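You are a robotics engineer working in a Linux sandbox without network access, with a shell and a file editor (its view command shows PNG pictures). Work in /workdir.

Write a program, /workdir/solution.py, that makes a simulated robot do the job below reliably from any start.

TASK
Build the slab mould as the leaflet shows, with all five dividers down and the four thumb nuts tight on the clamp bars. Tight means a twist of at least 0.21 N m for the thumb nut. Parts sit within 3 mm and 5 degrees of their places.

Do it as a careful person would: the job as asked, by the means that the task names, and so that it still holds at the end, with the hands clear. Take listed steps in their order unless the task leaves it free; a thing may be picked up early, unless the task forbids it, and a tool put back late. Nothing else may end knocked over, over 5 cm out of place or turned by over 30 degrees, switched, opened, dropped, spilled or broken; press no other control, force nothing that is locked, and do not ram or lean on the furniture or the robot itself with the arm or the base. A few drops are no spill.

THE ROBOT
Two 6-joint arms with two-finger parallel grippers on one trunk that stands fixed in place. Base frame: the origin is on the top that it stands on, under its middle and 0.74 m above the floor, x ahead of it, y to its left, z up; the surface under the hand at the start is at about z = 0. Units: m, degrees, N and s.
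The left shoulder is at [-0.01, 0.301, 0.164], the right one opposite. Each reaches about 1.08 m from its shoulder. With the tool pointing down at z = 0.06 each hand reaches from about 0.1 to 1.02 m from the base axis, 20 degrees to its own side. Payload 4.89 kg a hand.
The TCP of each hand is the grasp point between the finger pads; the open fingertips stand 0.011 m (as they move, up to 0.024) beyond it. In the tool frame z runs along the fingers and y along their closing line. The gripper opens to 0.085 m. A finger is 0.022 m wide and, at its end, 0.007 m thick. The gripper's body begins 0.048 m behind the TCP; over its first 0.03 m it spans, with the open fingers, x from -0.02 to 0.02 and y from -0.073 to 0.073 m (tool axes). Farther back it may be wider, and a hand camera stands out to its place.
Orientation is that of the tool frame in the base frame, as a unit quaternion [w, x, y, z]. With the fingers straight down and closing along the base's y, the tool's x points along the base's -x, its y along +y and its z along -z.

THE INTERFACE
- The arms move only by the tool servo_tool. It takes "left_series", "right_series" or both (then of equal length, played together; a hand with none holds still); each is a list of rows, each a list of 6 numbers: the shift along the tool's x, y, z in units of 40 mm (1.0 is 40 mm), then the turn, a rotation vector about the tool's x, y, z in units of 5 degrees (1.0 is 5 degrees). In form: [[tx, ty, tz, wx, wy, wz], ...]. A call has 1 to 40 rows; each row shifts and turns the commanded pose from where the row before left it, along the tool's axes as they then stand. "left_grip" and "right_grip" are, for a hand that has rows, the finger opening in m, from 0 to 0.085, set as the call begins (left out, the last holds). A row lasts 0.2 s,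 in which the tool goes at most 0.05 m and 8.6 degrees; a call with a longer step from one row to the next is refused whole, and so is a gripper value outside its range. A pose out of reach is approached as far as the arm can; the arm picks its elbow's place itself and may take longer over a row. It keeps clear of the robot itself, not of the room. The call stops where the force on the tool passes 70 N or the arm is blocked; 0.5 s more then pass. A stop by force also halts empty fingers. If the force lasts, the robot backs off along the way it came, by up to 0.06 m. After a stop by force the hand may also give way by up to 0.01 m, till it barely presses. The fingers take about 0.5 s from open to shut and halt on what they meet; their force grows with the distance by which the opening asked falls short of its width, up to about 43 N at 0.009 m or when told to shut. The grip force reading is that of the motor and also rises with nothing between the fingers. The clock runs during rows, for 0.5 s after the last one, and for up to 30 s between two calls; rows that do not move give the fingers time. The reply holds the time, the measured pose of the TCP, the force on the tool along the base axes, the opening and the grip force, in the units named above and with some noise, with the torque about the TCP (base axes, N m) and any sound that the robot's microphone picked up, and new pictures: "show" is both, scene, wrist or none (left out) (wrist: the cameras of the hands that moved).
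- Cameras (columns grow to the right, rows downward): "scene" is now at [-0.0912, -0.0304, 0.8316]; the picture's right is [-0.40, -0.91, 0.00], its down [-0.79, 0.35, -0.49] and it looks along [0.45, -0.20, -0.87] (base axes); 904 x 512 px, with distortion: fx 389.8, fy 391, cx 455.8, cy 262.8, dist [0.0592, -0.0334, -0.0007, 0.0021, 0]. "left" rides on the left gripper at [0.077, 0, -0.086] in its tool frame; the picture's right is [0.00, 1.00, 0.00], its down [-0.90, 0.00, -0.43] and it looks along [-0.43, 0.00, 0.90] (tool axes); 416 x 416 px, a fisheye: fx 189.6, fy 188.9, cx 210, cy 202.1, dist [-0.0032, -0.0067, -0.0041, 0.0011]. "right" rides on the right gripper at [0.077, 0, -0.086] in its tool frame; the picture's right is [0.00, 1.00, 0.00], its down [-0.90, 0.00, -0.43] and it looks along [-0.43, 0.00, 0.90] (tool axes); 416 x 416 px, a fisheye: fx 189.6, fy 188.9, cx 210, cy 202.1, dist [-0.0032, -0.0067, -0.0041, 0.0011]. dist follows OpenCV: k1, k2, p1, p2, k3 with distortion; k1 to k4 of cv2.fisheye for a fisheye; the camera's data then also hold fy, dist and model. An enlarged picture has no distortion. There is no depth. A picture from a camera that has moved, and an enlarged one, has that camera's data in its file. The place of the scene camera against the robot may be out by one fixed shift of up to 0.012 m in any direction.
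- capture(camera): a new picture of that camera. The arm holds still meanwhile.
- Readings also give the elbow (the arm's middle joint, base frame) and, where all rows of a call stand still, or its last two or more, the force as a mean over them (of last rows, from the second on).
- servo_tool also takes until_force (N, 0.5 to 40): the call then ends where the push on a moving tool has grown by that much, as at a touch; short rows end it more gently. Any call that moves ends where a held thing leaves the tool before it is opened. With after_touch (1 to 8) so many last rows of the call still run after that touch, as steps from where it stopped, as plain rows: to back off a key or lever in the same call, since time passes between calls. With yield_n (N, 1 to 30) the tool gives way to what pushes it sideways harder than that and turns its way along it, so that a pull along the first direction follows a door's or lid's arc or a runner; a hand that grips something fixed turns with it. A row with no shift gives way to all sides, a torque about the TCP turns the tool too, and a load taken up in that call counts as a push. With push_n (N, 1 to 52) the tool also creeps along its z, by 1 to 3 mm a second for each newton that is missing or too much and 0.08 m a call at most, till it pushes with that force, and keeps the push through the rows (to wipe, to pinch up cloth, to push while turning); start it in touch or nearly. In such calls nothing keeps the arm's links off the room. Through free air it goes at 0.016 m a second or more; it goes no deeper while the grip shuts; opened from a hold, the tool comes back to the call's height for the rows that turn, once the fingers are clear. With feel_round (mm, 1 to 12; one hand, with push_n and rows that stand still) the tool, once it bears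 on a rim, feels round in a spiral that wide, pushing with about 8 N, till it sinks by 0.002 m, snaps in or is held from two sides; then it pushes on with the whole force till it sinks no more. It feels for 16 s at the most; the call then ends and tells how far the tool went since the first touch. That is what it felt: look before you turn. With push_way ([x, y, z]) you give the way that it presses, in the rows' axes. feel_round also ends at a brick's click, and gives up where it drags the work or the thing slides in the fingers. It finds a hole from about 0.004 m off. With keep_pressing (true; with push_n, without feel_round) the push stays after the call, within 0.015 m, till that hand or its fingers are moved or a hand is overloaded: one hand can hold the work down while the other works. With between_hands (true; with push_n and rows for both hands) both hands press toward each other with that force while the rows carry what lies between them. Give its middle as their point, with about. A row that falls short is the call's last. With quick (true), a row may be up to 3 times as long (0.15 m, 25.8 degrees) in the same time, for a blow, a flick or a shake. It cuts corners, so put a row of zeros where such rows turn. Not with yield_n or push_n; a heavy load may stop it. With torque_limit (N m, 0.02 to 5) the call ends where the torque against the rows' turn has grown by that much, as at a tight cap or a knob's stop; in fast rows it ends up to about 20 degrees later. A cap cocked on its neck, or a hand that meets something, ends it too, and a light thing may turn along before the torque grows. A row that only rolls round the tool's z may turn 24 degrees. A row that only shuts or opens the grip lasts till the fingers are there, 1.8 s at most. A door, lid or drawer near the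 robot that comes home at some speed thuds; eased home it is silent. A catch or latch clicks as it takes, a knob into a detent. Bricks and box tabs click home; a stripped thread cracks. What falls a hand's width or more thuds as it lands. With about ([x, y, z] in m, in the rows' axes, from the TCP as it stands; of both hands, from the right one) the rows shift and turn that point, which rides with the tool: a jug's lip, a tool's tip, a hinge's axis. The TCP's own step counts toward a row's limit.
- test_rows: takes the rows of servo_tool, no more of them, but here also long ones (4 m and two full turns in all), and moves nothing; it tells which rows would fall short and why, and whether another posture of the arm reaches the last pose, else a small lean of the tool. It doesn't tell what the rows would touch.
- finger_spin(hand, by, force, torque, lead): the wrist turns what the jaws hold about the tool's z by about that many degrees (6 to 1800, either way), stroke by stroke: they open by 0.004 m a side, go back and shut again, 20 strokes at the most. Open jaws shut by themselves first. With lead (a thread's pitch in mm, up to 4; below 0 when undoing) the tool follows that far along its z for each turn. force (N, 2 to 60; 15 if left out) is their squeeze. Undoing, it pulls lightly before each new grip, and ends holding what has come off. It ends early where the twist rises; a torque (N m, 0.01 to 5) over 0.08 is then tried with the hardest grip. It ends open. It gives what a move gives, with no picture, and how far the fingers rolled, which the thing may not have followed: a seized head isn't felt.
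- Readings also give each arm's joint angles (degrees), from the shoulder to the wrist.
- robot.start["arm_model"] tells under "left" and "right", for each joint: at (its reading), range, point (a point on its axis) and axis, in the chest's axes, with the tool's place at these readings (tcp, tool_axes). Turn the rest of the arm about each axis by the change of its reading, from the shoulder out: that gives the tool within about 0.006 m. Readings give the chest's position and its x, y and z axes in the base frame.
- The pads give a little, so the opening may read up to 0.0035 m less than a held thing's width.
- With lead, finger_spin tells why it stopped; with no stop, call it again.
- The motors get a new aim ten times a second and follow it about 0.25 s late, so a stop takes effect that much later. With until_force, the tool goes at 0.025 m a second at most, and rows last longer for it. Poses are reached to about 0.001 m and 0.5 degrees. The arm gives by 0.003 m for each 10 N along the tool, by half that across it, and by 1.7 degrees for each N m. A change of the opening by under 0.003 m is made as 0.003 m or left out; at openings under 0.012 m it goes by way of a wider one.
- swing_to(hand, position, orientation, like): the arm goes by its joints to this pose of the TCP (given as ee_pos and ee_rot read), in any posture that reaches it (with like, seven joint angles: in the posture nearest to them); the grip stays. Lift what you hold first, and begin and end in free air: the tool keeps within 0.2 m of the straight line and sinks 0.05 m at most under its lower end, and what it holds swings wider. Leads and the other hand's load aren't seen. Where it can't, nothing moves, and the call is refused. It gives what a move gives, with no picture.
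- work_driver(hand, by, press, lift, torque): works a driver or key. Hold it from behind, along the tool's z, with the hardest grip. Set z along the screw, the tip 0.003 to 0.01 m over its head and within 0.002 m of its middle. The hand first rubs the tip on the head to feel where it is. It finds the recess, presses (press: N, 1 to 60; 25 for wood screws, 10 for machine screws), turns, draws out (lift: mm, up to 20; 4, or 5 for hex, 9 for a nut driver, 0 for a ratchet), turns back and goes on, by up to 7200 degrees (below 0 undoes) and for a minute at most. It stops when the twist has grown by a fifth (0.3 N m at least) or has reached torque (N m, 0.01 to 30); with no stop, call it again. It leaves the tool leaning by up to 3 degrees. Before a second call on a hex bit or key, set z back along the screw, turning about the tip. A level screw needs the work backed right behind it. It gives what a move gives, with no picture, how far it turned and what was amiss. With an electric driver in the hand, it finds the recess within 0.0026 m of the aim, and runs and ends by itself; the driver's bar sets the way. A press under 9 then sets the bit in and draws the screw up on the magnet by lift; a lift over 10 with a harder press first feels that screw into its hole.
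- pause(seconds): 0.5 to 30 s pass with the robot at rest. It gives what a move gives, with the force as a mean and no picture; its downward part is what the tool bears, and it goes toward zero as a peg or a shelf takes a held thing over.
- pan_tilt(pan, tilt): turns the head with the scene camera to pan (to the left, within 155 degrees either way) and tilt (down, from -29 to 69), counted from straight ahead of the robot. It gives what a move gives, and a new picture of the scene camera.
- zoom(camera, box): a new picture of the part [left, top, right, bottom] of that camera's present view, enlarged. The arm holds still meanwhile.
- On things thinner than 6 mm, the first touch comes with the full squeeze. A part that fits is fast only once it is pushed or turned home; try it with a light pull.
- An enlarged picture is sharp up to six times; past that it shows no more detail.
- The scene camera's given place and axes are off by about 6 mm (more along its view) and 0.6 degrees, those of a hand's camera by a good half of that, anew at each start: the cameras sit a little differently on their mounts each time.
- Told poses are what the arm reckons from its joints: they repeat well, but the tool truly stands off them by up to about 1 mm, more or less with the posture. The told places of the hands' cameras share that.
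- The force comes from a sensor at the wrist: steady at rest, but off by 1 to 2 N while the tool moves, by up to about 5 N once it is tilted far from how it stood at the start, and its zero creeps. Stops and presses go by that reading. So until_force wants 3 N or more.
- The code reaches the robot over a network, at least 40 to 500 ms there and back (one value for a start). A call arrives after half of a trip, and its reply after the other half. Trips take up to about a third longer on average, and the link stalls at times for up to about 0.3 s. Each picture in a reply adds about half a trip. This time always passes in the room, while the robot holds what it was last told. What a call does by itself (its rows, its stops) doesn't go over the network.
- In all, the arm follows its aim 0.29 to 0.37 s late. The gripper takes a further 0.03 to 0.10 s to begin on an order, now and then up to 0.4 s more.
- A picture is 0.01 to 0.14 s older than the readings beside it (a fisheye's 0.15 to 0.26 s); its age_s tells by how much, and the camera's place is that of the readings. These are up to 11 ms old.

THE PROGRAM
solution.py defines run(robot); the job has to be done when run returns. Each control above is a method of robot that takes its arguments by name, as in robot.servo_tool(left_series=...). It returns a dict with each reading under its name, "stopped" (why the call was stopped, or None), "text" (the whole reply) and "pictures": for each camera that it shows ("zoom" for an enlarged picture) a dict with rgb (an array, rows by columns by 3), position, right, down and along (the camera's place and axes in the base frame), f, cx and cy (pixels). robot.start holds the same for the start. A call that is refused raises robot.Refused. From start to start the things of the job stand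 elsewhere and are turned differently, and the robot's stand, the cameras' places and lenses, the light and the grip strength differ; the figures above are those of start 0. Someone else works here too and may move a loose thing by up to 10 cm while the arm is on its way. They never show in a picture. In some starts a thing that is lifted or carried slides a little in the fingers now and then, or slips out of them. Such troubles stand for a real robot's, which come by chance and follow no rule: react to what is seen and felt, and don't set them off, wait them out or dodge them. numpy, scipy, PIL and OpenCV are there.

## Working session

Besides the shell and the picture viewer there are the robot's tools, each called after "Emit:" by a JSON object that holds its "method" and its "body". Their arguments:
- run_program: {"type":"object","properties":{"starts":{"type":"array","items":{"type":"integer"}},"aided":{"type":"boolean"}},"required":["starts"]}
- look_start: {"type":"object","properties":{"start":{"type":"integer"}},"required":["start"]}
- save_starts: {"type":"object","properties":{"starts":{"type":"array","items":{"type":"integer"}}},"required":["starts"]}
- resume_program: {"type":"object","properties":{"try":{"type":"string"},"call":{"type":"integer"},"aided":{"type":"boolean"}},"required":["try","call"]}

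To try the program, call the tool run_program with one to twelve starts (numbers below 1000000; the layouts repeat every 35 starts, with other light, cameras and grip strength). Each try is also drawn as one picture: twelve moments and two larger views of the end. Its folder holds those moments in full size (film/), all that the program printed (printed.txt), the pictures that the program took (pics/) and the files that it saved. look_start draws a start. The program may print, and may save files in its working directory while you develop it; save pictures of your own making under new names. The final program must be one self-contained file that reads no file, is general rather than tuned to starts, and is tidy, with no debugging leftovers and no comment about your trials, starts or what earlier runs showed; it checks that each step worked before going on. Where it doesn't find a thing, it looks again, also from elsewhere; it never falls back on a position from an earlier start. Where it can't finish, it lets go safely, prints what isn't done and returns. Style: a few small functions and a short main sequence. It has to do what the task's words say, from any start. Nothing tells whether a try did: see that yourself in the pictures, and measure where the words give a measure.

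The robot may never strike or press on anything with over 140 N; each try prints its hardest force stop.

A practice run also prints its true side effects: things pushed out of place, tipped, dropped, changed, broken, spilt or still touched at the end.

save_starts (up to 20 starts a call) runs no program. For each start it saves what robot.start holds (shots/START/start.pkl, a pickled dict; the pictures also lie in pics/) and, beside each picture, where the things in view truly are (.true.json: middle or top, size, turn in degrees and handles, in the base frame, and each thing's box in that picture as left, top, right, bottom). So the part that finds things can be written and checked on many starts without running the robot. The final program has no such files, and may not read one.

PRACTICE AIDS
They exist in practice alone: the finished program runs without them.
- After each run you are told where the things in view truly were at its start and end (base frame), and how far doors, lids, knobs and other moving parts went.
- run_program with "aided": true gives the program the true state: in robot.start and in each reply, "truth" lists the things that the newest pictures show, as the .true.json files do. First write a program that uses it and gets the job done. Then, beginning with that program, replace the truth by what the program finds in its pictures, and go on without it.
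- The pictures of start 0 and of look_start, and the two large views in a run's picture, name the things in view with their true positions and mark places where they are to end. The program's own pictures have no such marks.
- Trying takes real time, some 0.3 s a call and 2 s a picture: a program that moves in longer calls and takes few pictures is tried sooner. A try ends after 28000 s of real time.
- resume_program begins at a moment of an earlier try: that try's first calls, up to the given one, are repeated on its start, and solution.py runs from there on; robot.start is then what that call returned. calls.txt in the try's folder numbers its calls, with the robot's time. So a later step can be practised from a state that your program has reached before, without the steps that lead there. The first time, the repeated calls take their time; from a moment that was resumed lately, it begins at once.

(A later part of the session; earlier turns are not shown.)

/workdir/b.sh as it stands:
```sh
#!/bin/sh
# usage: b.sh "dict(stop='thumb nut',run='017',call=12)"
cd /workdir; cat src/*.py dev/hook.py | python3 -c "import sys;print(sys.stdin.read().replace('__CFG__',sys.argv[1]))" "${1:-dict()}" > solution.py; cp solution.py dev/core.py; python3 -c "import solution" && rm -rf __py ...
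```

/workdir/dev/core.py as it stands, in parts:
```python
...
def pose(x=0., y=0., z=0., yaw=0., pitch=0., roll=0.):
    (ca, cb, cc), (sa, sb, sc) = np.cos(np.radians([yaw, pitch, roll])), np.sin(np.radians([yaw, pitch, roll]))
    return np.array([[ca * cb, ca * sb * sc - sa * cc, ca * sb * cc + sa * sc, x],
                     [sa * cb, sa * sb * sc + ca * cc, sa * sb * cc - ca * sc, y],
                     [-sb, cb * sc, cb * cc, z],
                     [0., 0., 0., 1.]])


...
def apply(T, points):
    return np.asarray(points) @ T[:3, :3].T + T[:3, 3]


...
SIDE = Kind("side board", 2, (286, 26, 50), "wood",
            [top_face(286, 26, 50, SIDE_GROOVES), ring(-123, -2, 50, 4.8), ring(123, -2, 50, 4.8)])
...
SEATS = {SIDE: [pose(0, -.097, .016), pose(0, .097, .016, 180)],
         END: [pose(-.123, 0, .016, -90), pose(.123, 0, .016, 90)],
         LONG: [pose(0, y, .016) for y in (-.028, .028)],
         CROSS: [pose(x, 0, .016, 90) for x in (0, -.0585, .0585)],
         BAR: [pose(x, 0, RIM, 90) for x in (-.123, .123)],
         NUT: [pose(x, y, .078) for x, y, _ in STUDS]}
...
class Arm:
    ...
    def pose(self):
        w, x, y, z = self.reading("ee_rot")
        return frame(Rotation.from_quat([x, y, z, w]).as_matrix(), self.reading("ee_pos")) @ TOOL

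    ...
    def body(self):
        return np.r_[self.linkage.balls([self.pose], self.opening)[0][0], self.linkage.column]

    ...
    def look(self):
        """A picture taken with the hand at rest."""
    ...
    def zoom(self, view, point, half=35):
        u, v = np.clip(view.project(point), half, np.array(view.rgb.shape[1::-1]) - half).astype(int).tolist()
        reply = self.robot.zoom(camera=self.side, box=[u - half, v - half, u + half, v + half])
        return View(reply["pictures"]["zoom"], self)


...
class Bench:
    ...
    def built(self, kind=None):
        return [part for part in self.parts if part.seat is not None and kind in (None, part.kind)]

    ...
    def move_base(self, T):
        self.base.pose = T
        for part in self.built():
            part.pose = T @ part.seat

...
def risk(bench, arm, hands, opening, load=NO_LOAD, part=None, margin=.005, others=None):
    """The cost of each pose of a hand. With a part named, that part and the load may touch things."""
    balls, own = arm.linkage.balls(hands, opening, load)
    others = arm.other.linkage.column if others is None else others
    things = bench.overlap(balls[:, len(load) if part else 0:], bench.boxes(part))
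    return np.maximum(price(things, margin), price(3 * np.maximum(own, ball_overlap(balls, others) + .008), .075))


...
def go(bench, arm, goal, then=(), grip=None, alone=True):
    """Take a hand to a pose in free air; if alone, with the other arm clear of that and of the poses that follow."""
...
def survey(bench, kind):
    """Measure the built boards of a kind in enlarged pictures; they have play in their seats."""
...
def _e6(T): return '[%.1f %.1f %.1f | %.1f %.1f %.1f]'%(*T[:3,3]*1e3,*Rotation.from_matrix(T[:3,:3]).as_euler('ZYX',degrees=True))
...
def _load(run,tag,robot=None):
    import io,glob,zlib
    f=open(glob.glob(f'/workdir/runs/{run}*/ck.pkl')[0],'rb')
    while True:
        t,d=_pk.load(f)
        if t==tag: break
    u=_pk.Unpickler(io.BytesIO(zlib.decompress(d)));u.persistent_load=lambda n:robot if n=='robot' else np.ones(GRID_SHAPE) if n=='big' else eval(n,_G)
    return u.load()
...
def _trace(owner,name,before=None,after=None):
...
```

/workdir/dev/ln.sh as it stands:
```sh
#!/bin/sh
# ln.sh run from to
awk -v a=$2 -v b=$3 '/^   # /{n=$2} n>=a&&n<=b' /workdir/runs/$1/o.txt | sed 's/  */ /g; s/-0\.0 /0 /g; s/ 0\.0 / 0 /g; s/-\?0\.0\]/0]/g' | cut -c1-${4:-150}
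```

View /workdir/dev/m.jpg

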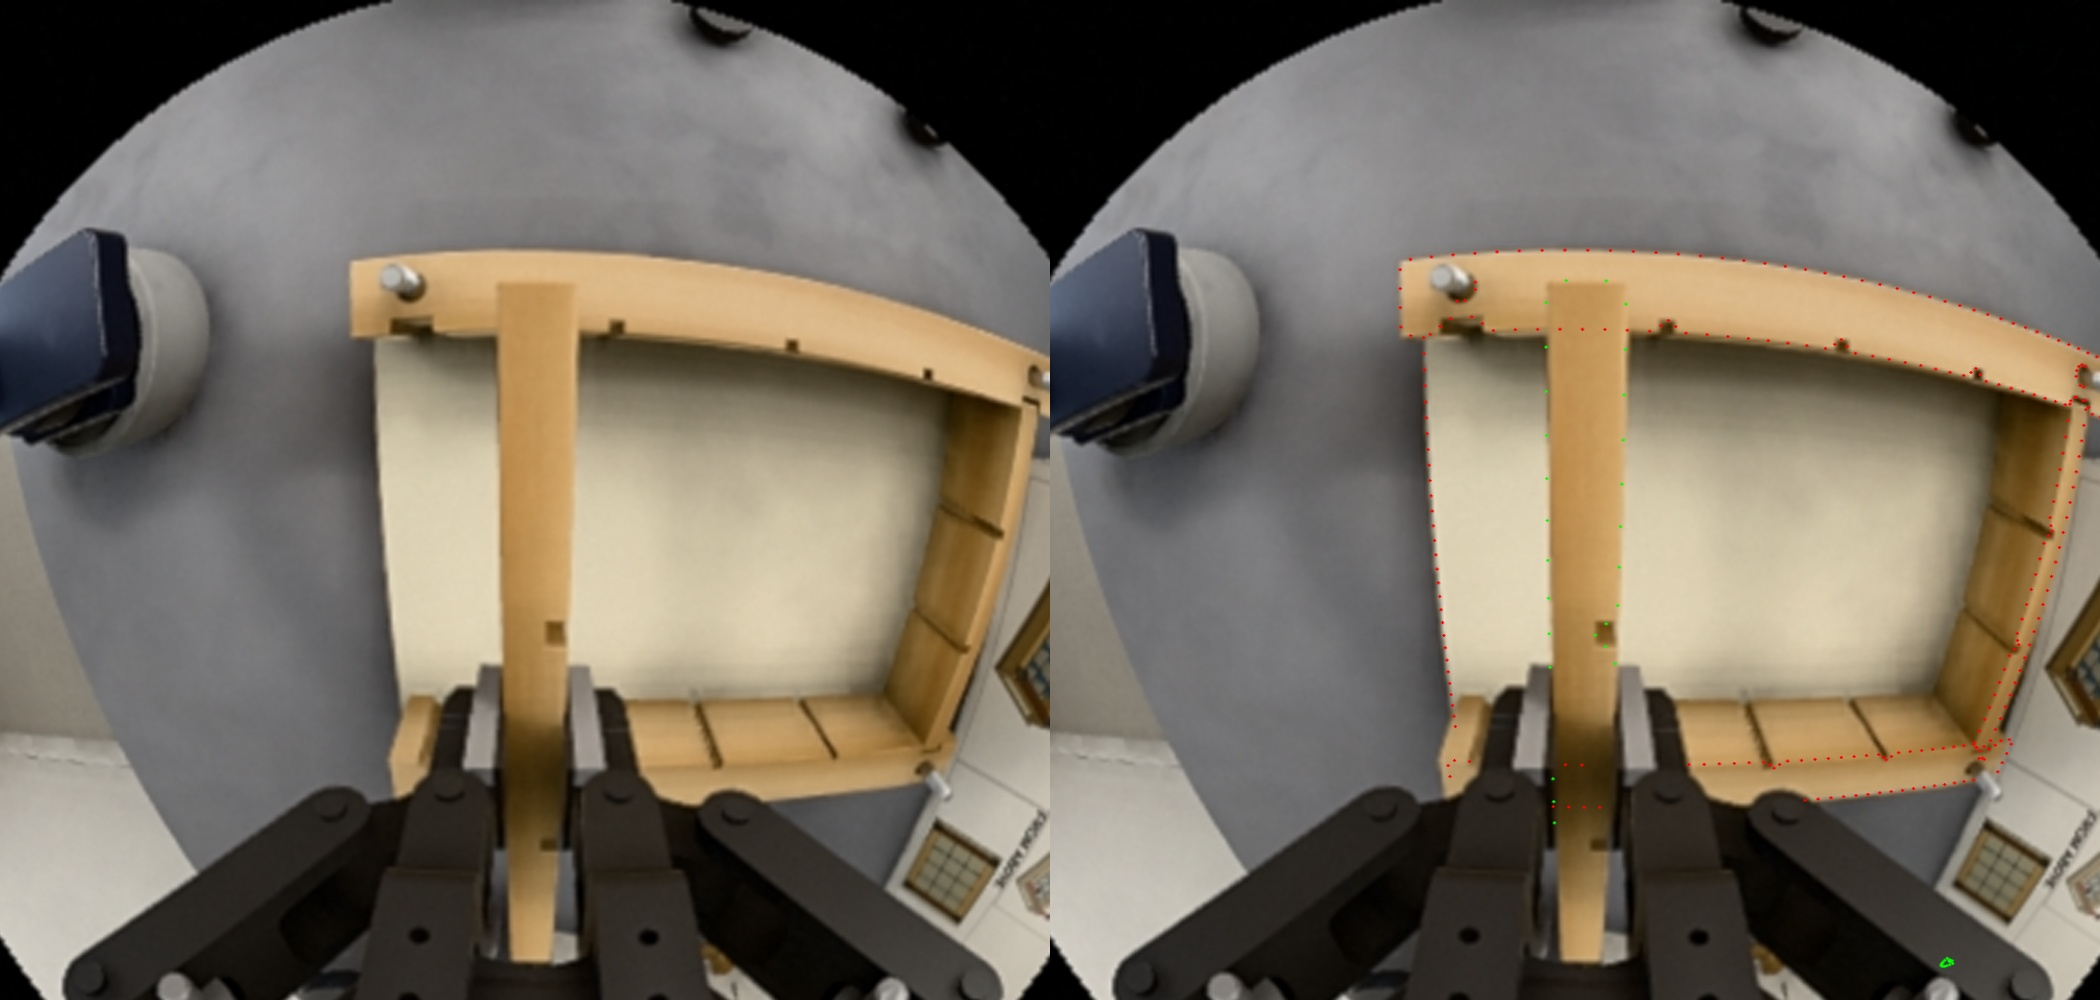

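```bash
cd /workdir && cat > dev/x40.py <<'E'
_wg=wiggle;_cnt=[0]
def _shots(arm):
    b=_B[0];v=arm.look();P=arm.pose@arm.hold
    arm.zoom(v,apply(P,(-.088,0,.0)),40)
    o=arm.other
    far=apply(P,(.088,0,0))
    goals=[pose(far[0]+dx,far[1]+dy,z,yaw)@pose(.06) for z in (.16,.2,.25,.3) for dx,dy in ((.1,-.03),(.12,-.06),(.14,-.1),(.05,-.12),(.1,-.15)) for yaw in (150,120,180,90,0,-30,30,60)]
    cs=risk(b,o,goals,.085,others=arm.body(),margin=.02)
    for g,c in zip(goals,cs):
        if c<.8:
            try: go(b,o,g,alone=False)
            except NoWay: continue
            w=o.look();o.zoom(w,far,35);o.zoom(w,apply(P,(-.088,0,0)),35);break
def wiggle(arm,*a):
    if _cnt[0]==0:_shots(arm)
    _wg(arm,*a);_cnt[0]+=1;_shots(arm)
    if _cnt[0]==2: raise _Done
_ap=add_part
def add_part(b,k):
    survey(b,SIDE);print('SURVEY',*[_e6(inv(SEATS[p.kind][p.slot])@p.seat) for p in b.built()]);print([t for t in (b.readings['truth']['things'] if isinstance(b.readings['truth'],dict) else b.readings['truth']) if 'board' in t['name'] or 'base' in t['name']])
    c=_load('037_start69','c284');b.base.pose=c.base.pose
    for p,q in zip(b.built(),c.built()): p.seat=q.seat
    b.move_base(c.base.pose)
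    _ap(b,k)
E
./b.sh "dict(run='037_start69',call=284,code='x40.py')"
```

```text
(no output)
```

Emit:
{"method": "resume_program", "body": {"try": "037_start69", "call": 284, "aided": true}}

```text
start 69: the program ran to its end; ended at 531 s after 45 calls; force stops 0; side effects: slab end0 is still touched; picture: runs/038_start69/film.png
truly, at the start (base frame, m): slab mould base middle [0.279, -0.28, 0.046], turned 174.0 degrees; side board middle [0.298, -0.102, 0.025], turned 6.0 degrees; end board middle [0.263, 0.01, 0.025], turned -1.0 degrees; clamp bar middle [0.285, -0.69, 0.006], turned 0.0 degrees; side board middle [0.33, -0.032, 0.025], turned -179.0 degrees; end board middle [0.258, 0.065, 0.025], turned 171.0 degrees; clamp bar middle [0.146, -0.736, 0.006], turned -177.0 degrees; long divider middle [0.276, -0.502, 0.028], turned -32.0 degrees; long divider middle [0.259, -0.53, 0.028], turned -32.0 degrees; cross divider middle [0.241, -0.558, 0.028], turned -32.0 degrees; cross divider middle [0.224, -0.586, 0.028], turned -32.0 degrees; cross divider middle [0.207, -0.614, 0.028], turned -32.0 degrees; thumb nut middle [0.299, 0.124, 0.009], turned -45.0 degrees; thumb nut middle [0.408, 0.088, 0.009], turned -2.0 degrees; thumb nut middle [0.408, -0.758, 0.009], turned 44.0 degrees; thumb nut middle [0.55, -0.618, 0.009], turned 55.0 degrees
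truly, at the end (base frame, m): slab mould base middle [0.274, -0.132, 0.046], turned 173.0 degrees; side board middle [0.261, -0.229, 0.041], turned -7.0 degrees; end board middle [0.154, -0.119, 0.083], turned -95.0 degrees; clamp bar middle [0.285, -0.69, 0.006], turned 0.0 degrees; side board middle [0.286, -0.036, 0.041], turned 174.0 degrees; end board middle [0.395, -0.147, 0.041], turned 83.0 degrees; clamp bar middle [0.146, -0.736, 0.006], turned -177.0 degrees; long divider middle [0.276, -0.502, 0.028], turned -32.0 degrees; long divider middle [0.259, -0.53, 0.028], turned -32.0 degrees; cross divider middle [0.241, -0.558, 0.028], turned -32.0 degrees; cross divider middle [0.224, -0.586, 0.028], turned -32.0 degrees; cross divider middle [0.207, -0.614, 0.028], turned -32.0 degrees; thumb nut middle [0.299, 0.124, 0.009], turned -45.0 degrees; thumb nut middle [0.408, 0.088, 0.009], turned -2.0 degrees; thumb nut middle [0.408, -0.758, 0.009], turned 44.0 degrees; thumb nut middle [0.55, -0.618, 0.009], turned 55.0 degrees
```

```bash
cd /workdir && cat runs/038_start69/o.txt | sed 's/  */ /g' | cut -c1-900 | grep -v confirm | head -90; cat dev/mont.py; ls runs/038_start69/pics
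```

```text
===== end board call 284 t 471.4 cpu 1
> survey side board
 # 285 t476 R 17 grip=0.085 [313.9 -116.5 207.9 | 33.4 0.3 -0.2] F 0.0 0.0 -0.3 M 0.03 -0.02 0.0 w85.2 
 # 286 t477 R 1 LOOK [314.4 -116.6 208.1 | 33.5 0.1 0.1] F -0.31 0.14 -0.27 M 0.02 -0.04 0.0 w85.2 
 mould 0.92 [273.3 -131.7 0.0 | -6.7 0.0 0.0] s1(0.3 -0.2 0.2) s0(-0.2 -1.0 0.0) e1(1.2 1.6 -0.2)
 # 287 zoom {'1.90 times; it has an f, cx and cy of its own': ''}
 # 288 zoom {'0.94 times; it has an f, cx and cy of its own': ''}
 # 289 t479 R 1 grip=0.085 [335.1 -82.1 210.1 | 33.4 0.1 -0.1] F 0.0 -0.1 -0.2 M 0.03 -0.04 0.01 w85.2 
 # 290 t480 R 1 LOOK [335.5 -81.3 210.3 | 33.4 0.1 0.1] F -0.23 -0.14 -0.2 M 0.04 -0.09 0.02 w85.2 
 mould 0.97 [273.5 -132.4 0.0 | -6.7 0.0 0.0] s1(0.7 -1.4 0.3) s0(-0.9 -0.7 0.0) e1(1.1 1.5 -0.2)
 # 291 zoom {'1.85 times; it has an f, cx and cy of its own': ''}
 # 292 zoom {'0.98 times; it has an f, cx and cy of its own': ''}
SURVEY [1.4 -2.0 0.0 | 0.4 0.0 0.0] [-1.2 -0.5 0.0 | 0.2 0.0 0.0] [1.1 1.5 0.0 | -0.2 0.0 0.0]
[{'name': 'slab mould base', 'centre': [0.274, -0.132, 0.046], 'size': [0.3, 0.232, 0.092], 'yaw': 173.0, 'tilt': 0, 'foot_top_z': [0.0, 0.092]}, {'name': 'side board', 'centre': [0.261, -0.229, 0.041], 'size': [0.286, 0.026, 0.05], 'yaw': -7.0, 'tilt': 0, 'foot_top_z': [0.016, 0.066]}, {'name': 'end board', 'centre': [0.263, 0.01, 0.025], 'size': [0.176, 0.012, 0.05], 'yaw': -1.0, 'tilt': 0, 'foot_top_z': [0.0, 0.05]}, {'name': 'side board', 'centre': [0.284, -0.035, 0.041], 'size': [0.286, 0.026, 0.05], 'yaw': 174.0, 'tilt': 0, 'foot_top_z': [0.016, 0.066]}, {'name': 'end board', 'centre': [0.394, -0.147, 0.041], 'size': [0.176, 0.012, 0.05], 'yaw': 83.0, 'tilt': 0, 'foot_top_z': [0.016, 0.066]}]
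> inspect grip 1.1 left end board[262.4 9.8 0.0 | -0.5 0.0 0.0] hand[0.0 0.0 53.0 | 0.0 0.0 0.0] o26
 # 293 t482 R 5 [381.8 -149.8 380.8 | 19.9 0.0 -0.2] F -0.4 -0.4 -0.7 M 0.06 -0.05 0.0 w85.2 
 # 294 t485 L 13 grip=0.06 [261.6 9.2 137.9 | -0.5 0.0 0.1] F -0.1 -0.2 0.1 M 0.01 0.03 0.0 w60.4 
 # 295 t486 L 1 LOOK [261.8 9.1 138.0 | -0.5 0.0 0.0] F -0.04 -0.12 0.09 M -0.02 0.06 0.0 w60.4 
> take grip 1.1 left end board[262.9 10.1 0.0 | -0.3 0.0 0.0] hand[0.0 0.0 53.0 | 0.0 0.0 0.0] o26
 # 296 t487 L 2 grip=0.026 [262.4 10.0 92.2 | -0.5 0.0 0.0] F 0.1 -0.3 0.0 M 0.02 0.04 -0.01 w26.4 
 # 297 t490 L 1 until_force=6 [262.2 9.7 52.7 | -0.5 0.0 0.0] F 0.0 0.2 0.3 M -0.04 0.03 0.0 w26.4 
 # 298 t490 L 1 LOOK [262.2 9.7 52.8 | -0.5 0.0 0.0] F 0.03 0.17 0.4 M -0.02 0.03 -0.01 w26.4 
 # 299 t492 L 1 grip=0.0 [262.2 9.7 52.8 | -0.5 0.0 0.0] F 0.07 0.08 0.69 M -0.01 0.03 -0.01 w12.0 
 # 300 t492 L 1 LOOK [262.2 9.7 52.8 | -0.5 0.0 0.0] F 0.1 -0.02 0.53 M 0.02 0.04 -0.02 w12.0 
 # 301 t497 L 2 until_force=12 [262.5 9.9 137.2 | -0.5 0.0 0.0] F 0.5 -0.1 -1.3 M 0.01 0.1 -0.04 w12.0 
> build_in plan 1.3 slot0 turn0 grip 1.1 left end board[262.7 10.2 0.0 | -0.4 0.0 0.0] hand[0.0 0.0 53.0 | 0.0 0.0 0.0] o26
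 # 302 t500 L 13 [151.7 -119.0 177.8 | -95.9 -0.3 0.0] F 0.0 -0.1 -0.9 M 0.01 0.03 -0.02 w12.0 
 # 303 t501 L 1 [191.4 -122.3 160.5 | -95.8 -0.2 -0.2] F -0.3 -0.1 -0.6 M -0.01 -0.03 -0.03 w12.0 
 # 304 t502 L 1 LOOK [191.2 -122.4 160.8 | -95.8 -0.3 0.0] F -0.37 0.03 -0.58 M -0.04 -0.02 -0.02 w12.0 
 hold [0.7 0.0 -57.7 | -0.1 0.0 0.0] 0.88
 mould 0.92 [274.1 -131.7 0.0 | -5.9 0.0 0.0] s1(0.1 -0.2 -0.0) s0(1.6 -1.2 0.1) e1(1.3 1.9 -0.4)
 err [0.1 38.8 32.1 | -0.5 -0.2 -0.0]
 # 305 t503 L 2 [152.6 -118.5 128.7 | -95.4 -0.1 0.1] F 0.5 -0.1 -0.6 M 0.01 0.1 -0.03 w12.0 
 # 306 t504 L 1 LOOK [152.6 -118.5 128.7 | -95.3 -0.1 0.1] F 0.66 -0.18 -0.85 M 0.03 0.13 -0.03 w12.0 
 err [-0.4 0.1 0.0 | -0.1 -0.0 0.0]
 # 307 t505 L 1 until_force=6 [152.8 -118.7 121.7 | -95.4 -0.6 0.1] F -0.5 2.0 3.9 M -0.28 0.01 -0.04 w12.0 
 # 308 t506 L 1 LOOK [152.8 -118.8 121.7 | -95.4 -0.6 0.1] F -0.41 1.59 3.84 M -0.29 0.02 -0.03 w12.0 
 # 309 t507 L 1 LOOK [152.8 -118.9 121.6 | -95.4 -0.7 0.1] F -0.35 1.12 3.68 M -0.28 0.01 -0.03 w12.0 
 # 310 zoom {'3.57 times; it has an f, cx and cy of its own': ''}
 # 311 t509 R 6 [303.7 -237.8 160.8 | -0.2 0.2 0.1] F 0.2 0.1 -0.2 M 0.0 0.04 0.0 w85.2 
 # 312 t510 R 1 LOOK [303.3 -237.5 160.6 | -0.1 0.2 -0.0] F 0.25 -0.03 -0.22 M 0.01 0.04 0.0 w85.2 
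 # 313 zoom {'1.98 times; it has an f, cx and cy of its own': ''}
 # 314 zoom {'1.35 times; it has an f, cx and cy of its own': ''}
> wiggle left 0.001 0.002 -0.001
 # 315 t517 L 30 [153.0 -118.3 118.2 | -95.2 -0.8 0.2] F 0.86 1.51 4.84 M -0.38 0.05 0.04 w12.0 
 # 316 t518 L 1 LOOK [152.9 -118.4 118.1 | -95.3 -0.8 0.2] F 0.86 1.37 4.68 M -0.36 0.06 0.03 w12.0 
 # 317 zoom {'3.57 times; it has an f, cx and cy of its own': ''}
 # 318 t519 R 1 [303.4 -237.4 160.6 | -0.1 0.2 -0.0] F 0.3 0.0 -0.1 M 0.02 0.05 0.0 w85.2 
 # 319 t520 R 1 LOOK [303.4 -237.4 160.6 | -0.1 0.2 -0.0] F 0.23 0.04 -0.22 M 0.03 0.06 0.0 w85.2 
 # 320 zoom {'2.02 times; it has an f, cx and cy of its own': ''}
 # 321 zoom {'1.35 times; it has an f, cx and cy of its own': ''}
 # 322 t521 L 2 [152.8 -118.6 118.0 | -95.3 -1.0 0.2] F 0.65 0.62 4.37 M -0.36 0.06 0.01 w12.0 
> wiggle left 0.001 0.004 -0.001
 # 323 t528 L 30 [154.0 -117.3 114.3 | -95.1 -0.9 0.3] F 1.76 0.59 4.45 M -0.35 -0.03 0.1 w12.0 
 # 324 t529 L 1 LOOK [153.9 -117.3 114.3 | -95.1 -0.9 0.3] F 1.48 0.45 4.35 M -0.34 0.01 0.09 w12.0 
 # 325 zoom {'3.57 times; it has an f, cx and cy of its own': ''}
 # 326 t530 R 1 [304.8 -236.9 160.6 | -0.1 0.2 -0.0] F 0.3 0.3 -0.2 M -0.03 0.04 -0.01 w85.2 
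 # 327 t531 R 1 LOOK [304.8 -236.9 160.5 | -0.1 0.2 -0.0] F 0.27 0.26 -0.3 M -0.02 0.05 -0.01 w85.2 
 # 328 zoom {'2.09 times; it has an f, cx and cy of its own': ''}
 # 329 zoom {'1.34 times; it has an f, cx and cy of its own': ''}
END t 530.7 cpu 3
import sys,pickle,cv2,numpy as np
def mont(ims,cols=4,size=416,out='/workdir/dev/m.jpg',labels=None):
    T=[]
    for i,im in enumerate(ims):
        s=size/max(im.shape[:2]); im=cv2.resize(im,None,fx=s,fy=s,interpolation=cv2.INTER_AREA if s<1 else cv2.INTER_CUBIC) if abs(s-1)>1e-6 else im.copy()
        if im.ndim==2: im=np.dstack([im]*3)
        c=np.zeros((size,size,3),np.uint8);c[:im.shape[0],:im.shape[1]]=im[:size,:size]
        cv2.putText(c,str(labels[i] if labels is not None else i),(3,16),0,.5,(255,0,0),2);T.append(c)
    while len(T)%cols:T.append(np.zeros_like(T[0]))
    cv2.imwrite(out,np.vstack([np.hstack(T[i:i+cols]) for i in range(0,len(T),cols)])[...,::-1],[cv2.IMWRITE_JPEG_QUALITY,92])
if __name__=='__main__':
    import glob
    run=glob.glob(f'/workdir/runs/{sys.argv[1]}*')[0]
    idx=eval(sys.argv[2]); cols=int(sys.argv[3]) if len(sys.argv)>3 else 4; size=int(sys.argv[4]) if len(sys.argv)>4 else 416
    idx=[i for i in idx if glob.glob(f'{run}/pics/{i:03d}_*.png')]
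    mont([cv2.imread(glob.glob(f'{run}/pics/{i:03d}_*.png')[0])[...,::-1] for i in idx],cols,size,labels=list(idx))
325_right.json
325_right.png
328_right.json
328_right.png
329_zoom.json
329_zoom.png
330_zoom.json
330_zoom.png
332_right.json
332_right.png
333_zoom.json
333_zoom.png
334_zoom.json
334_zoom.png
337_left.json
337_left.png
340_left.json
340_left.png
342_left.json
342_left.png
346_left.json
346_left.png
349_left.json
349_left.png
351_left.json
351_left.png
352_left.json
352_left.png
353_zoom.json
353_zoom.png
355_right.json
355_right.png
356_zoom.json
356_zoom.png
357_zoom.json
357_zoom.png
359_left.json
359_left.png
360_zoom.json
360_zoom.png
362_right.json
362_right.png
363_zoom.json
363_zoom.png
364_zoom.json
364_zoom.png
367_left.json
367_left.png
369_zoom.json
369_zoom.png
371_right.json
371_right.png
372_zoom.json
372_zoom.png
373_zoom.json
373_zoom.png
```

```bash
cd /workdir/dev && python3 mont.py 038_start69 "[353,360,369,329,356,363,372,333]" 4 500
```

```text
(no output)
```

View /workdir/dev/m.jpg

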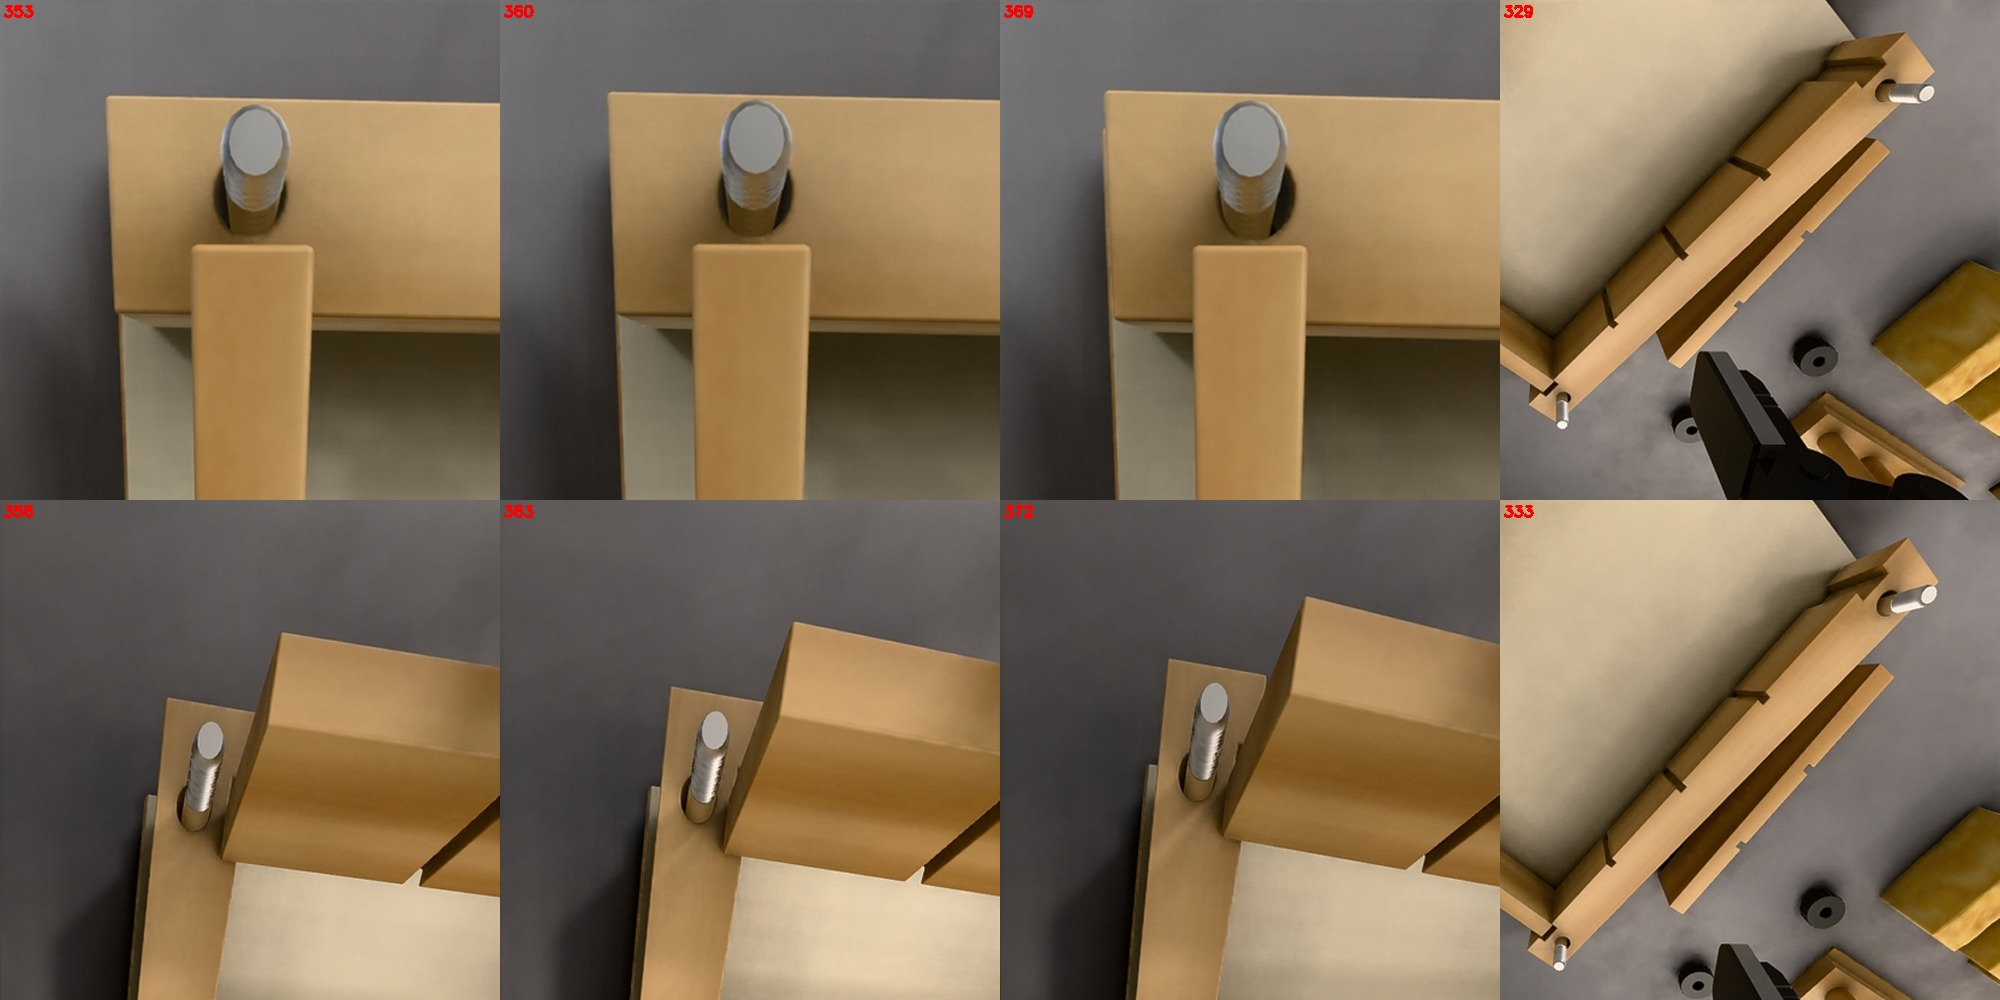

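```bash
cd /workdir/dev && cat > ws.py <<'E'
import glob,re,sys,collections
S=collections.defaultdict(collections.Counter);L=[]
for pre in sys.argv[1:]:
  for d in sorted(glob.glob(f'/workdir/runs/{pre}*')):
    t=open(d+'/o.txt').read()
    for blk in t.split('> build_in')[1:]:
        blk=blk.split('=====')[0]
        kind=re.search(r'(left|right) ([a-z ]+)\[',blk).group(2)
        w=re.findall(r'> wiggle \w+ (.*)',blk);tr=re.findall('TROUBLE (.*)',blk)
        n=re.search(r'# (\d+)',blk)
        first=[x for x in w if len(x.split())==3] if kind in('end board','long divider','cross divider') else w
        key=(len(first),len(w)-len(first),'feel' if 'feel_round' in blk else '',tr[0][-18:] if tr else '')
        if '037_start69' in d and kind=='end board' and tr: continue
        S[kind][key]+=1
        if w or tr: L.append((kind,d.split('/')[-1],n and n.group(1),key))
for k,c in S.items(): print(k,sorted(c.items()))
for k in S: print(k,[f'{a[1][:3]}/{a[1][9:]}@{a[2]}:{a[3][0]}{a[3][1]}' for a in L if a[0]==k])
E
python3 ws.py 035 036 037
```

```text
long divider [((0, 0, '', ''), 22), ((0, 0, '', ' the measured one)'), 1), ((0, 2, '', ''), 1), ((1, 0, '', ''), 6), ((1, 2, '', ''), 1), ((2, 0, '', ''), 2), ((2, 0, '', 'ot find its way in'), 1)]
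cross divider [((0, 0, '', ''), 36), ((1, 0, '', ''), 6), ((1, 1, '', ''), 1), ((2, 0, '', ''), 4)]
side board [((0, 0, '', ''), 21), ((0, 0, '', ' fingers as it was'), 1), ((1, 0, '', ''), 8), ((2, 0, '', ''), 1)]
end board [((0, 0, '', ''), 27), ((0, 2, '', ''), 1), ((0, 2, '', 't sit as it should'), 1), ((1, 0, '', ''), 1), ((2, 0, '', ''), 1)]
clamp bar [((0, 0, '', ''), 18), ((1, 0, '', ''), 7), ((2, 0, '', ''), 3)]
thumb nut [((0, 0, '', ''), 41), ((0, 0, '', ' fingers as it was'), 1), ((0, 0, '', 'way (out of reach)'), 1), ((0, 0, 'feel', ''), 9)]
long divider ['036/36@184:10', '036/38@187:20', '036/45@228:12', '037/102@292:10', '037/44@928:20', '037/49@207:10', '037/56@317:10', '037/58@180:00', '037/58@245:02', '037/61@286:20', '037/61@401:10', '037/69@1015:10']
cross divider ['035/20@414:20', '036/36@248:10', '036/41@236:10', '036/45@262:20', '036/67@301:10', '037/102@320:10', '037/102@350:20', '037/44@958:20', '037/58@389:10', '037/69@1064:10', '037/70@244:11']
side board ['036/36@43:10', '036/41@42:10', '036/41@83:10', '037/49@80:10', '037/50@40:20', '037/50@85:10', '037/56@196:10', '037/61@40:10', '037/61@116:00', '037/70@98:10']
end board ['036/41@110:10', '037/44@124:02', '037/69@941:20', '037/80@110:02']
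clamp bar ['036/36@332:10', '036/67@359:10', '036/67@408:10', '037/44@1042:20', '037/49@370:10', '037/56@457:10', '037/58@417:10', '037/70@331:10', '037/70@360:20', '037/80@443:20']
thumb nut ['036/41@459:00', '036/45@521:00']
```

```bash
cd /workdir && cat > dev/x41.py <<'E'
def _tt(r,a):
    T=a.readings.get('truth') or [];T=T['things'] if isinstance(T,dict) else T
    print('      TRUE',*['%s %s y%s t%s z%s;'%(t['name'][:4],np.array(t['centre'])*1e3,t['yaw'],t['tilt'],t['foot_top_z']) for t in T if ('board' in t['name'] or a.held and t['name']==a.held.kind.name) and norm((t['centre']-a.pose[:3,3])[:2])<.2])
_trace(Arm,'look',None,_tt)
def recover(*a): raise _Done
E
./b.sh "dict(run='037_start44',call=114,code='x41.py',stop='long divider',most=45)"
```

```text
(no output)
```

Emit:
{"method": "resume_program", "body": {"try": "037_start44", "call": 114, "aided": true}}

```text
start 44: the program ran to its end; ended at 353 s after 45 calls; force stops 0; side effects: none; picture: runs/039_start44/film.png
truly, at the start (base frame, m): slab mould base middle [0.328, -0.359, 0.046], turned -90.0 degrees; side board middle [0.249, -0.153, 0.025], turned -179.0 degrees; end board middle [0.318, -0.013, 0.025], turned 4.0 degrees; clamp bar middle [0.274, -0.768, 0.006], turned -1.0 degrees; side board middle [0.254, -0.074, 0.025], turned 4.0 degrees; end board middle [0.233, 0.04, 0.025], turned -179.0 degrees; clamp bar middle [0.317, -0.853, 0.006], turned -4.0 degrees; long divider middle [0.332, -0.553, 0.028], turned 5.0 degrees; long divider middle [0.335, -0.586, 0.028], turned 5.0 degrees; cross divider middle [0.338, -0.619, 0.028], turned 5.0 degrees; cross divider middle [0.341, -0.651, 0.028], turned 5.0 degrees; cross divider middle [0.343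, -0.684, 0.028], turned 5.0 degrees; thumb nut middle [0.547, 0.087, 0.009], turned -126.0 degrees; thumb nut middle [0.544, 0.001, 0.009], turned 72.0 degrees; thumb nut middle [0.564, -0.592, 0.009], turned 164.0 degrees; thumb nut middle [0.586, -0.7, 0.009], turned -121.0 degrees
truly, at the end (base frame, m): slab mould base middle [0.36, -0.261, 0.046], turned -77.0 degrees; side board middle [0.455, -0.238, 0.041], turned 103.0 degrees; end board middle [0.386, -0.38, 0.041], turned 13.0 degrees; side board middle [0.265, -0.282, 0.041], turned -77.0 degrees; end board middle [0.333, -0.139, 0.041], turned -167.0 degrees; long divider middle [0.332, -0.553, 0.028], turned 5.0 degrees; long divider middle [0.335, -0.586, 0.028], turned 5.0 degrees; cross divider middle [0.338, -0.619, 0.028], turned 5.0 degrees; cross divider middle [0.341, -0.651, 0.028], turned 5.0 degrees; thumb nut middle [0.547, 0.087, 0.009], turned -126.0 degrees; thumb nut middle [0.544, 0.001, 0.009], turned 72.0 degrees; thumb nut middle [0.564, -0.592, 0.009], turned 164.0 degrees; thumb nut middle [0.586, -0.7, 0.009], turned -121.0 degrees; leaflet middle [0.601, -0.322, 0.133], turned -86.0 degrees; divider holder middle [0.338, -0.619, 0.012], turned -85.0 degrees; new calendula soap bar middle [0.273, 0.124, 0.03], turned -1.0 degrees
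```

```bash
cd /workdir && dev/ln.sh 039_start44 119 160 260
```

```text
 # 119 t277 R 1 until_force=6 [233.4 40.5 53.3 | 1.1 0.2 0] F 0.2 0 0.4 M 0.01 0.02 0.04 w25.8 
 # 120 t279 R 1 LOOK [233.4 40.5 53.3 | 1.1 0.2 0] F 0.16 0 0.39 M 0.01 0.05 0.03 w25.8 
 TRUE end [318. -13. 25.] y4.0 t0 z[0.0, 0.05]; end [233. 40. 25.] y-179.0 t0 z[0.0, 0.05];
 confirm end board[233.4 40.8 0 | -178.7 0 0] 1.00
 # 121 t281 R 1 grip=0.0 [233.4 40.5 53.4 | 1.1 0.2 0.1] F 0.21 0.18 0.48 M 0.01 0 0.04 w11.9 
 # 122 t282 R 1 LOOK [233.4 40.5 53.4 | 1.1 0.2 0.1] F 0.22 0.25 0.52 M 0.01 0.02 0.04 w11.9 
 TRUE end [318. -13. 25.] y4.0 t0 z[0.0, 0.05]; end [233. 40. 25.] y-179.0 t0 z[0.0, 0.05];
 # 123 t287 R 2 until_force=12 [233.4 40.5 138.0 | 1.1 0.2 0] F -0.4 0 -0.5 M 0.02 -0.05 0 w11.9 
> build_in plan 0.4 slot0 turn0 grip 0.3 right end board[233.4 40.8 0 | -178.7 0 0] hand[0.0 0 53.0 | 180.0 0 0] o26
 # 124 t289 R 6 [331.0 -141.5 178.8 | 12.7 0.3 -0.2] F -0.3 0.1 -0.6 M -0.03 -0.01 0.02 w11.9 
 # 125 t290 R 1 [339.2 -180.7 160.7 | 12.9 0.1 -0.1] F -0.3 0 0.2 M 0.01 -0.03 0.03 w11.9 
 # 126 t292 R 1 LOOK [339.4 -180.5 160.8 | 12.9 0.1 -0.1] F -0.3 0.1 0.06 M -0.01 -0.03 0.03 w11.9 
 TRUE side [ 455. -238. 41.] y103.0 t0 z[0.016, 0.066]; end [318. -13. 25.] y4.0 t0 z[0.0, 0.05]; side [ 266. -282. 41.] y-77.0 t0 z[0.016, 0.066]; end [ 339. -181. 133.] y-167.0 t0 z[0.108, 0.158];
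 hold [0.7 0.5 -53.3 | -179.8 0 0] 0.94
 mould 0.93 [360.3 -260.4 0 | -77.3 0 0] s0(-0.4 -0.1 0.0) s1(1.3 0 -0.4)
 err [2.7 40.9 36.5 | -0.1 -0.2 0.1]
 # 127 t293 R 2 [333.7 -140.0 125.0 | 12.9 0.1 -0.1] F -0.1 -0.2 0.3 M 0.04 0 0.03 w11.9 
 # 128 t295 R 1 LOOK [333.6 -140.2 125.0 | 12.9 0.1 -0.1] F 0.01 -0.13 0.24 M 0.03 0.03 0.04 w11.9 
 TRUE side [ 455. -238. 41.] y103.0 t0 z[0.016, 0.066]; end [318. -13. 25.] y4.0 t0 z[0.0, 0.05]; side [ 266. -282. 41.] y-77.0 t0 z[0.016, 0.066]; end [ 334. -140. 97.] y-167.0 t0 z[0.072, 0.122];
 err [-0.7 0.3 0.7 | -0.1 -0.2 0.1]
 # 129 t296 R 1 [332.7 -139.6 124.5 | 12.9 0.1 -0.1] F 0.1 -0.3 0.1 M 0.05 0.01 0.03 w11.9 
 # 130 t297 R 1 LOOK [332.7 -139.6 124.6 | 12.9 0.1 -0.1] F -0.05 -0.1 0.2 M 0.04 0 0.02 w11.9 
 TRUE side [ 455. -238. 41.] y103.0 t0 z[0.016, 0.066]; end [318. -13. 25.] y4.0 t0 z[0.0, 0.05]; side [ 266. -282. 41.] y-77.0 t0 z[0.016, 0.066]; end [ 333. -140. 97.] y-167.0 t0 z[0.071, 0.122];
 err [0.0 -0.5 0.3 | -0.1 -0.1 0.1]
 # 131 t299 R 1 until_force=6 [332.7 -139.6 115.5 | 12.9 0.1 -0.1] F -0.3 0.1 -0.2 M -0.03 -0.03 0.05 w11.9 
 # 132 t300 R 1 LOOK [332.7 -139.6 115.3 | 12.9 0.1 -0.1] F -0.34 0.08 -0.37 M -0.02 -0.04 0.03 w11.9 
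 TRUE side [ 455. -238. 41.] y103.0 t0 z[0.016, 0.066]; end [318. -13. 25.] y4.0 t0 z[0.0, 0.05]; side [ 266. -282. 41.] y-77.0 t0 z[0.016, 0.066]; end [ 333. -140. 87.] y-167.0 t0 z[0.062, 0.112];
 # 133 t304 R 2 until_force=7 [333.0 -139.0 69.1 | 12.9 0.2 -0.1] F 0.1 -0.3 1.2 M 0.03 0.02 0.05 w11.9 STOP touch 
 # 134 t305 R 1 LOOK [333.0 -139.0 69.1 | 12.9 0.2 -0.1] F 0.07 -0.32 0.68 M 0.04 0.01 0.06 w11.9 
 TRUE side [ 455. -238. 41.] y103.0 t0 z[0.016, 0.066]; end [318. -13. 25.] y4.0 t0 z[0.0, 0.05]; side [ 266. -282. 41.] y-77.0 t0 z[0.016, 0.066]; end [ 333. -139. 41.] y-167.0 t0 z[0.016, 0.066];
 # 135 t307 R 1 grip=0.026 [333.0 -139.1 69.0 | 12.9 0.2 -0.1] F -0.12 -0.22 0.5 M 0.03 -0.01 0.04 w25.8 
 # 136 t308 R 1 [332.8 -139.1 104.3 | 12.9 0.1 -0.1] F -0.4 -0.1 -0.2 M 0.02 -0.05 0.02 w25.8 
 # 137 t310 R 3 grip=0.0 [332.7 -135.9 104.4 | 12.9 0.2 -0.1] F 0.22 -0.16 -0.2 M 0.03 0.04 0.01 w0.0 
 # 138 t312 R 1 until_force=8 [332.3 -135.2 89.8 | 12.9 0.3 -0.2] F -0.2 -0.1 1.9 M 0 -0.02 0.03 w0.0 STOP touch 
 # 139 t313 R 1 [332.3 -135.2 89.8 | 12.9 0.2 -0.1] F -0.25 -0.13 1.35 M 0.01 -0.04 0.02 w0.0 
excess 0.0
 # 140 t315 R 3 grip=0.06 [331.6 -135.5 154.5 | 12.9 -0.2 0] F 0.2 -0.1 -0.4 M 0.02 0.03 0.02 w60.5 
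 # 141 t316 R 1 LOOK [331.8 -135.4 154.6 | 12.9 -0.1 -0.1] F 0.3 -0.15 -0.4 M 0.03 0.04 0.01 w60.5 
 TRUE side [ 455. -238. 41.] y103.0 t0 z[0.016, 0.066]; end [318. -13. 25.] y4.0 t0 z[0.0, 0.05]; side [ 266. -282. 41.] y-77.0 t0 z[0.016, 0.066]; end [ 333. -139. 41.] y-167.0 t0 z[0.016, 0.066];
 mould 0.87 [360.0 -259.4 0 | -77.3 0 0] s0(-0.5 0.1 0.2) s1(1.0 0.2 -0.4) e0(-0.1 -0.4 0.0)
===== end board call 141 t 316.4 cpu 2
> inspect grip 0.2 right end board[317.4 -12.4 0 | 3.6 0 0] hand[0.0 0 53.0 | 0 0.0 0] o26
 # 142 t319 R 4 grip=0.06 [316.9 -12.3 137.6 | 3.6 0.1 0] F -0.5 0.2 0.6 M 0 -0.05 0.03 w60.5 
 # 143 t320 R 1 LOOK [317.0 -12.5 137.8 | 3.6 0.1 0.1] F -0.44 0.16 0.51 M -0.03 -0.06 0.02 w60.5 
 TRUE end [318. -13. 25.] y4.0 t0 z[0.0, 0.05]; end [ 333. -139. 41.] y-167.0 t0 z[0.016, 0.066];
 confirm end board[317.6 -12.3 0 | 3.7 0 0] 1.00
> take grip 0.2 right end board[317.6 -12.3 0 | 3.7 0 0] hand[0.0 0 53.0 | 0 0.0 0] o26
 # 144 t322 R 2 grip=0.026 [317.2 -12.3 92.8 | 3.6 0.1 0.1] F -0.1 -0.1 1.0 M 0.03 -0.02 0.04 w26.5 
 # 145 t325 R 1 until_force=6 [317.3 -12.5 52.7 | 3.6 0.1 0.1] F -0.2 -0.2 0.4 M 0.04 -0.02 0.03 w26.5 
 # 146 t326 R 1 LOOK [317.3 -12.4 52.8 | 3.6 0.1 0.1] F -0.24 -0.16 0.55 M 0.05 -0.03 0.03 w26.5 
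 TRUE end [318. -13. 25.] y4.0 t0 z[0.0, 0.05]; end [ 333. -139. 41.] y-167.0 t0 z[0.016, 0.066];
 confirm end board[317.9 -12.4 0 | 3.7 0 0] 1.00
 # 147 t328 R 1 grip=0.0 [317.3 -12.4 52.8 | 3.6 0.1 0.1] F -0.15 -0.15 0.65 M 0.03 -0.03 0.04 w11.9 
 # 148 t329 R 1 LOOK [317.3 -12.4 52.8 | 3.6 0.1 0.1] F -0.09 -0.09 0.65 M 0.02 0 0.05 w11.9 
 TRUE end [318. -12. 25.] y4.0 t0 z[0.0, 0.05]; end [ 333. -139. 41.] y-167.0 t0 z[0.016, 0.066];
 # 149 t334 R 2 until_force=12 [317.0 -12.0 137.8 | 3.6 0.1 0.1] F 0.1 -0.3 -0.9 M 0.06 0.03 0.01 w11.9 
> build_in plan 0.5 slot1 turn0 grip 0.2 right end board[317.9 -12.4 0 | 3.7 0 0] hand[0.0 0 53.0 | 0 0.0 0] o26
 # 150 t337 R 11 [384.9 -378.9 177.8 | 12.3 0.1 -0.1] F -0.3 0.4 -0.6 M -0.04 -0.01 0.03 w11.9 
 # 151 t339 R 1 [376.6 -340.4 160.4 | 12.3 0 -0.2] F 0 -0.4 -0.7 M 0.07 -0.02 0.04 w11.9 
 # 152 t340 R 1 LOOK [376.7 -340.6 160.5 | 12.3 0 -0.2] F 0.02 -0.39 -0.62 M 0.06 0 0.03 w11.9 
 TRUE side [ 455. -238. 41.] y103.0 t0 z[0.016, 0.066]; end [ 377. -341. 133.] y12.0 t0 z[0.108, 0.158]; side [ 266. -282. 41.] y-77.0 t0 z[0.016, 0.066];
 hold [0.5 0.6 -52.8 | 0.2 0 0] 0.94
 mould 0.94 [360.6 -260.3 0 | -77.4 0 0] s0(-0.6 0.2 0.2) s1(1.2 0.4 -0.4) e0(-0.1 -0.6 -0.1)
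 err [-0.9 40.6 36.7 | -0.4 0.1 -0.1]
 # 153 t342 R 2 [386.3 -380.0 123.5 | 13.0 0.1 -0.1] F -0.6 0 0.0 M 0.01 -0.07 0.04 w11.9 
 # 154 t343 R 1 LOOK [386.4 -379.9 123.8 | 13.0 0.1 -0.1] F -0.57 -0.08 0.07 M 0.01 -0.06 0.04 w11.9 
 TRUE side [ 455. -238. 41.] y103.0 t0 z[0.016, 0.066]; end [ 387. -380. 96.] y13.0 t0 z[0.071, 0.121]; side [ 266. -282. 41.] y-77.0 t0 z[0.016, 0.066];
 err [-0.2 0.2 0 | 0.3 0.1 0]
 # 155 t345 R 1 until_force=6 [386.3 -380.0 115.0 | 13.0 0.1 -0.1] F -0.1 0.1 -0.2 M -0.01 -0.01 0.04 w11.9 
 # 156 t346 R 1 LOOK [386.2 -380.0 115.0 | 13.0 0.1 -0.1] F 0.02 0.08 -0.11 M -0.01 0.01 0.04 w11.9 
 TRUE side [ 455. -238. 41.] y103.0 t0 z[0.016, 0.066]; end [ 387. -380. 87.] y13.0 t0 z[0.062, 0.112]; side [ 265. -282. 41.] y-77.0 t0 z[0.016, 0.066];
 # 157 t350 R 2 until_force=7 [386.1 -379.9 68.6 | 13.0 0.1 -0.1] F 0.4 -0.2 1.5 M 0.04 0.04 0.02 w11.9 STOP touch 
 # 158 t351 R 1 LOOK [386.1 -379.9 68.6 | 13.0 0.1 -0.1] F -0.03 -0.03 1.05 M 0.03 0.01 0.03 w11.9 
 TRUE side [ 455. -238. 41.] y103.0 t0 z[0.016, 0.066]; end [ 386. -380. 41.] y13.0 t0 z[0.016, 0.066]; side [ 265. -282. 41.] y-77.0 t0 z[0.016, 0.066];
 # 159 t353 R 1 grip=0.026 [386.1 -379.9 68.6 | 13.0 0.1 -0.1] F -0.06 -0.13 0.88 M 0.05 -0.01 0.02 w25.8 
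GUARD
END t 352.6 cpu 3
```

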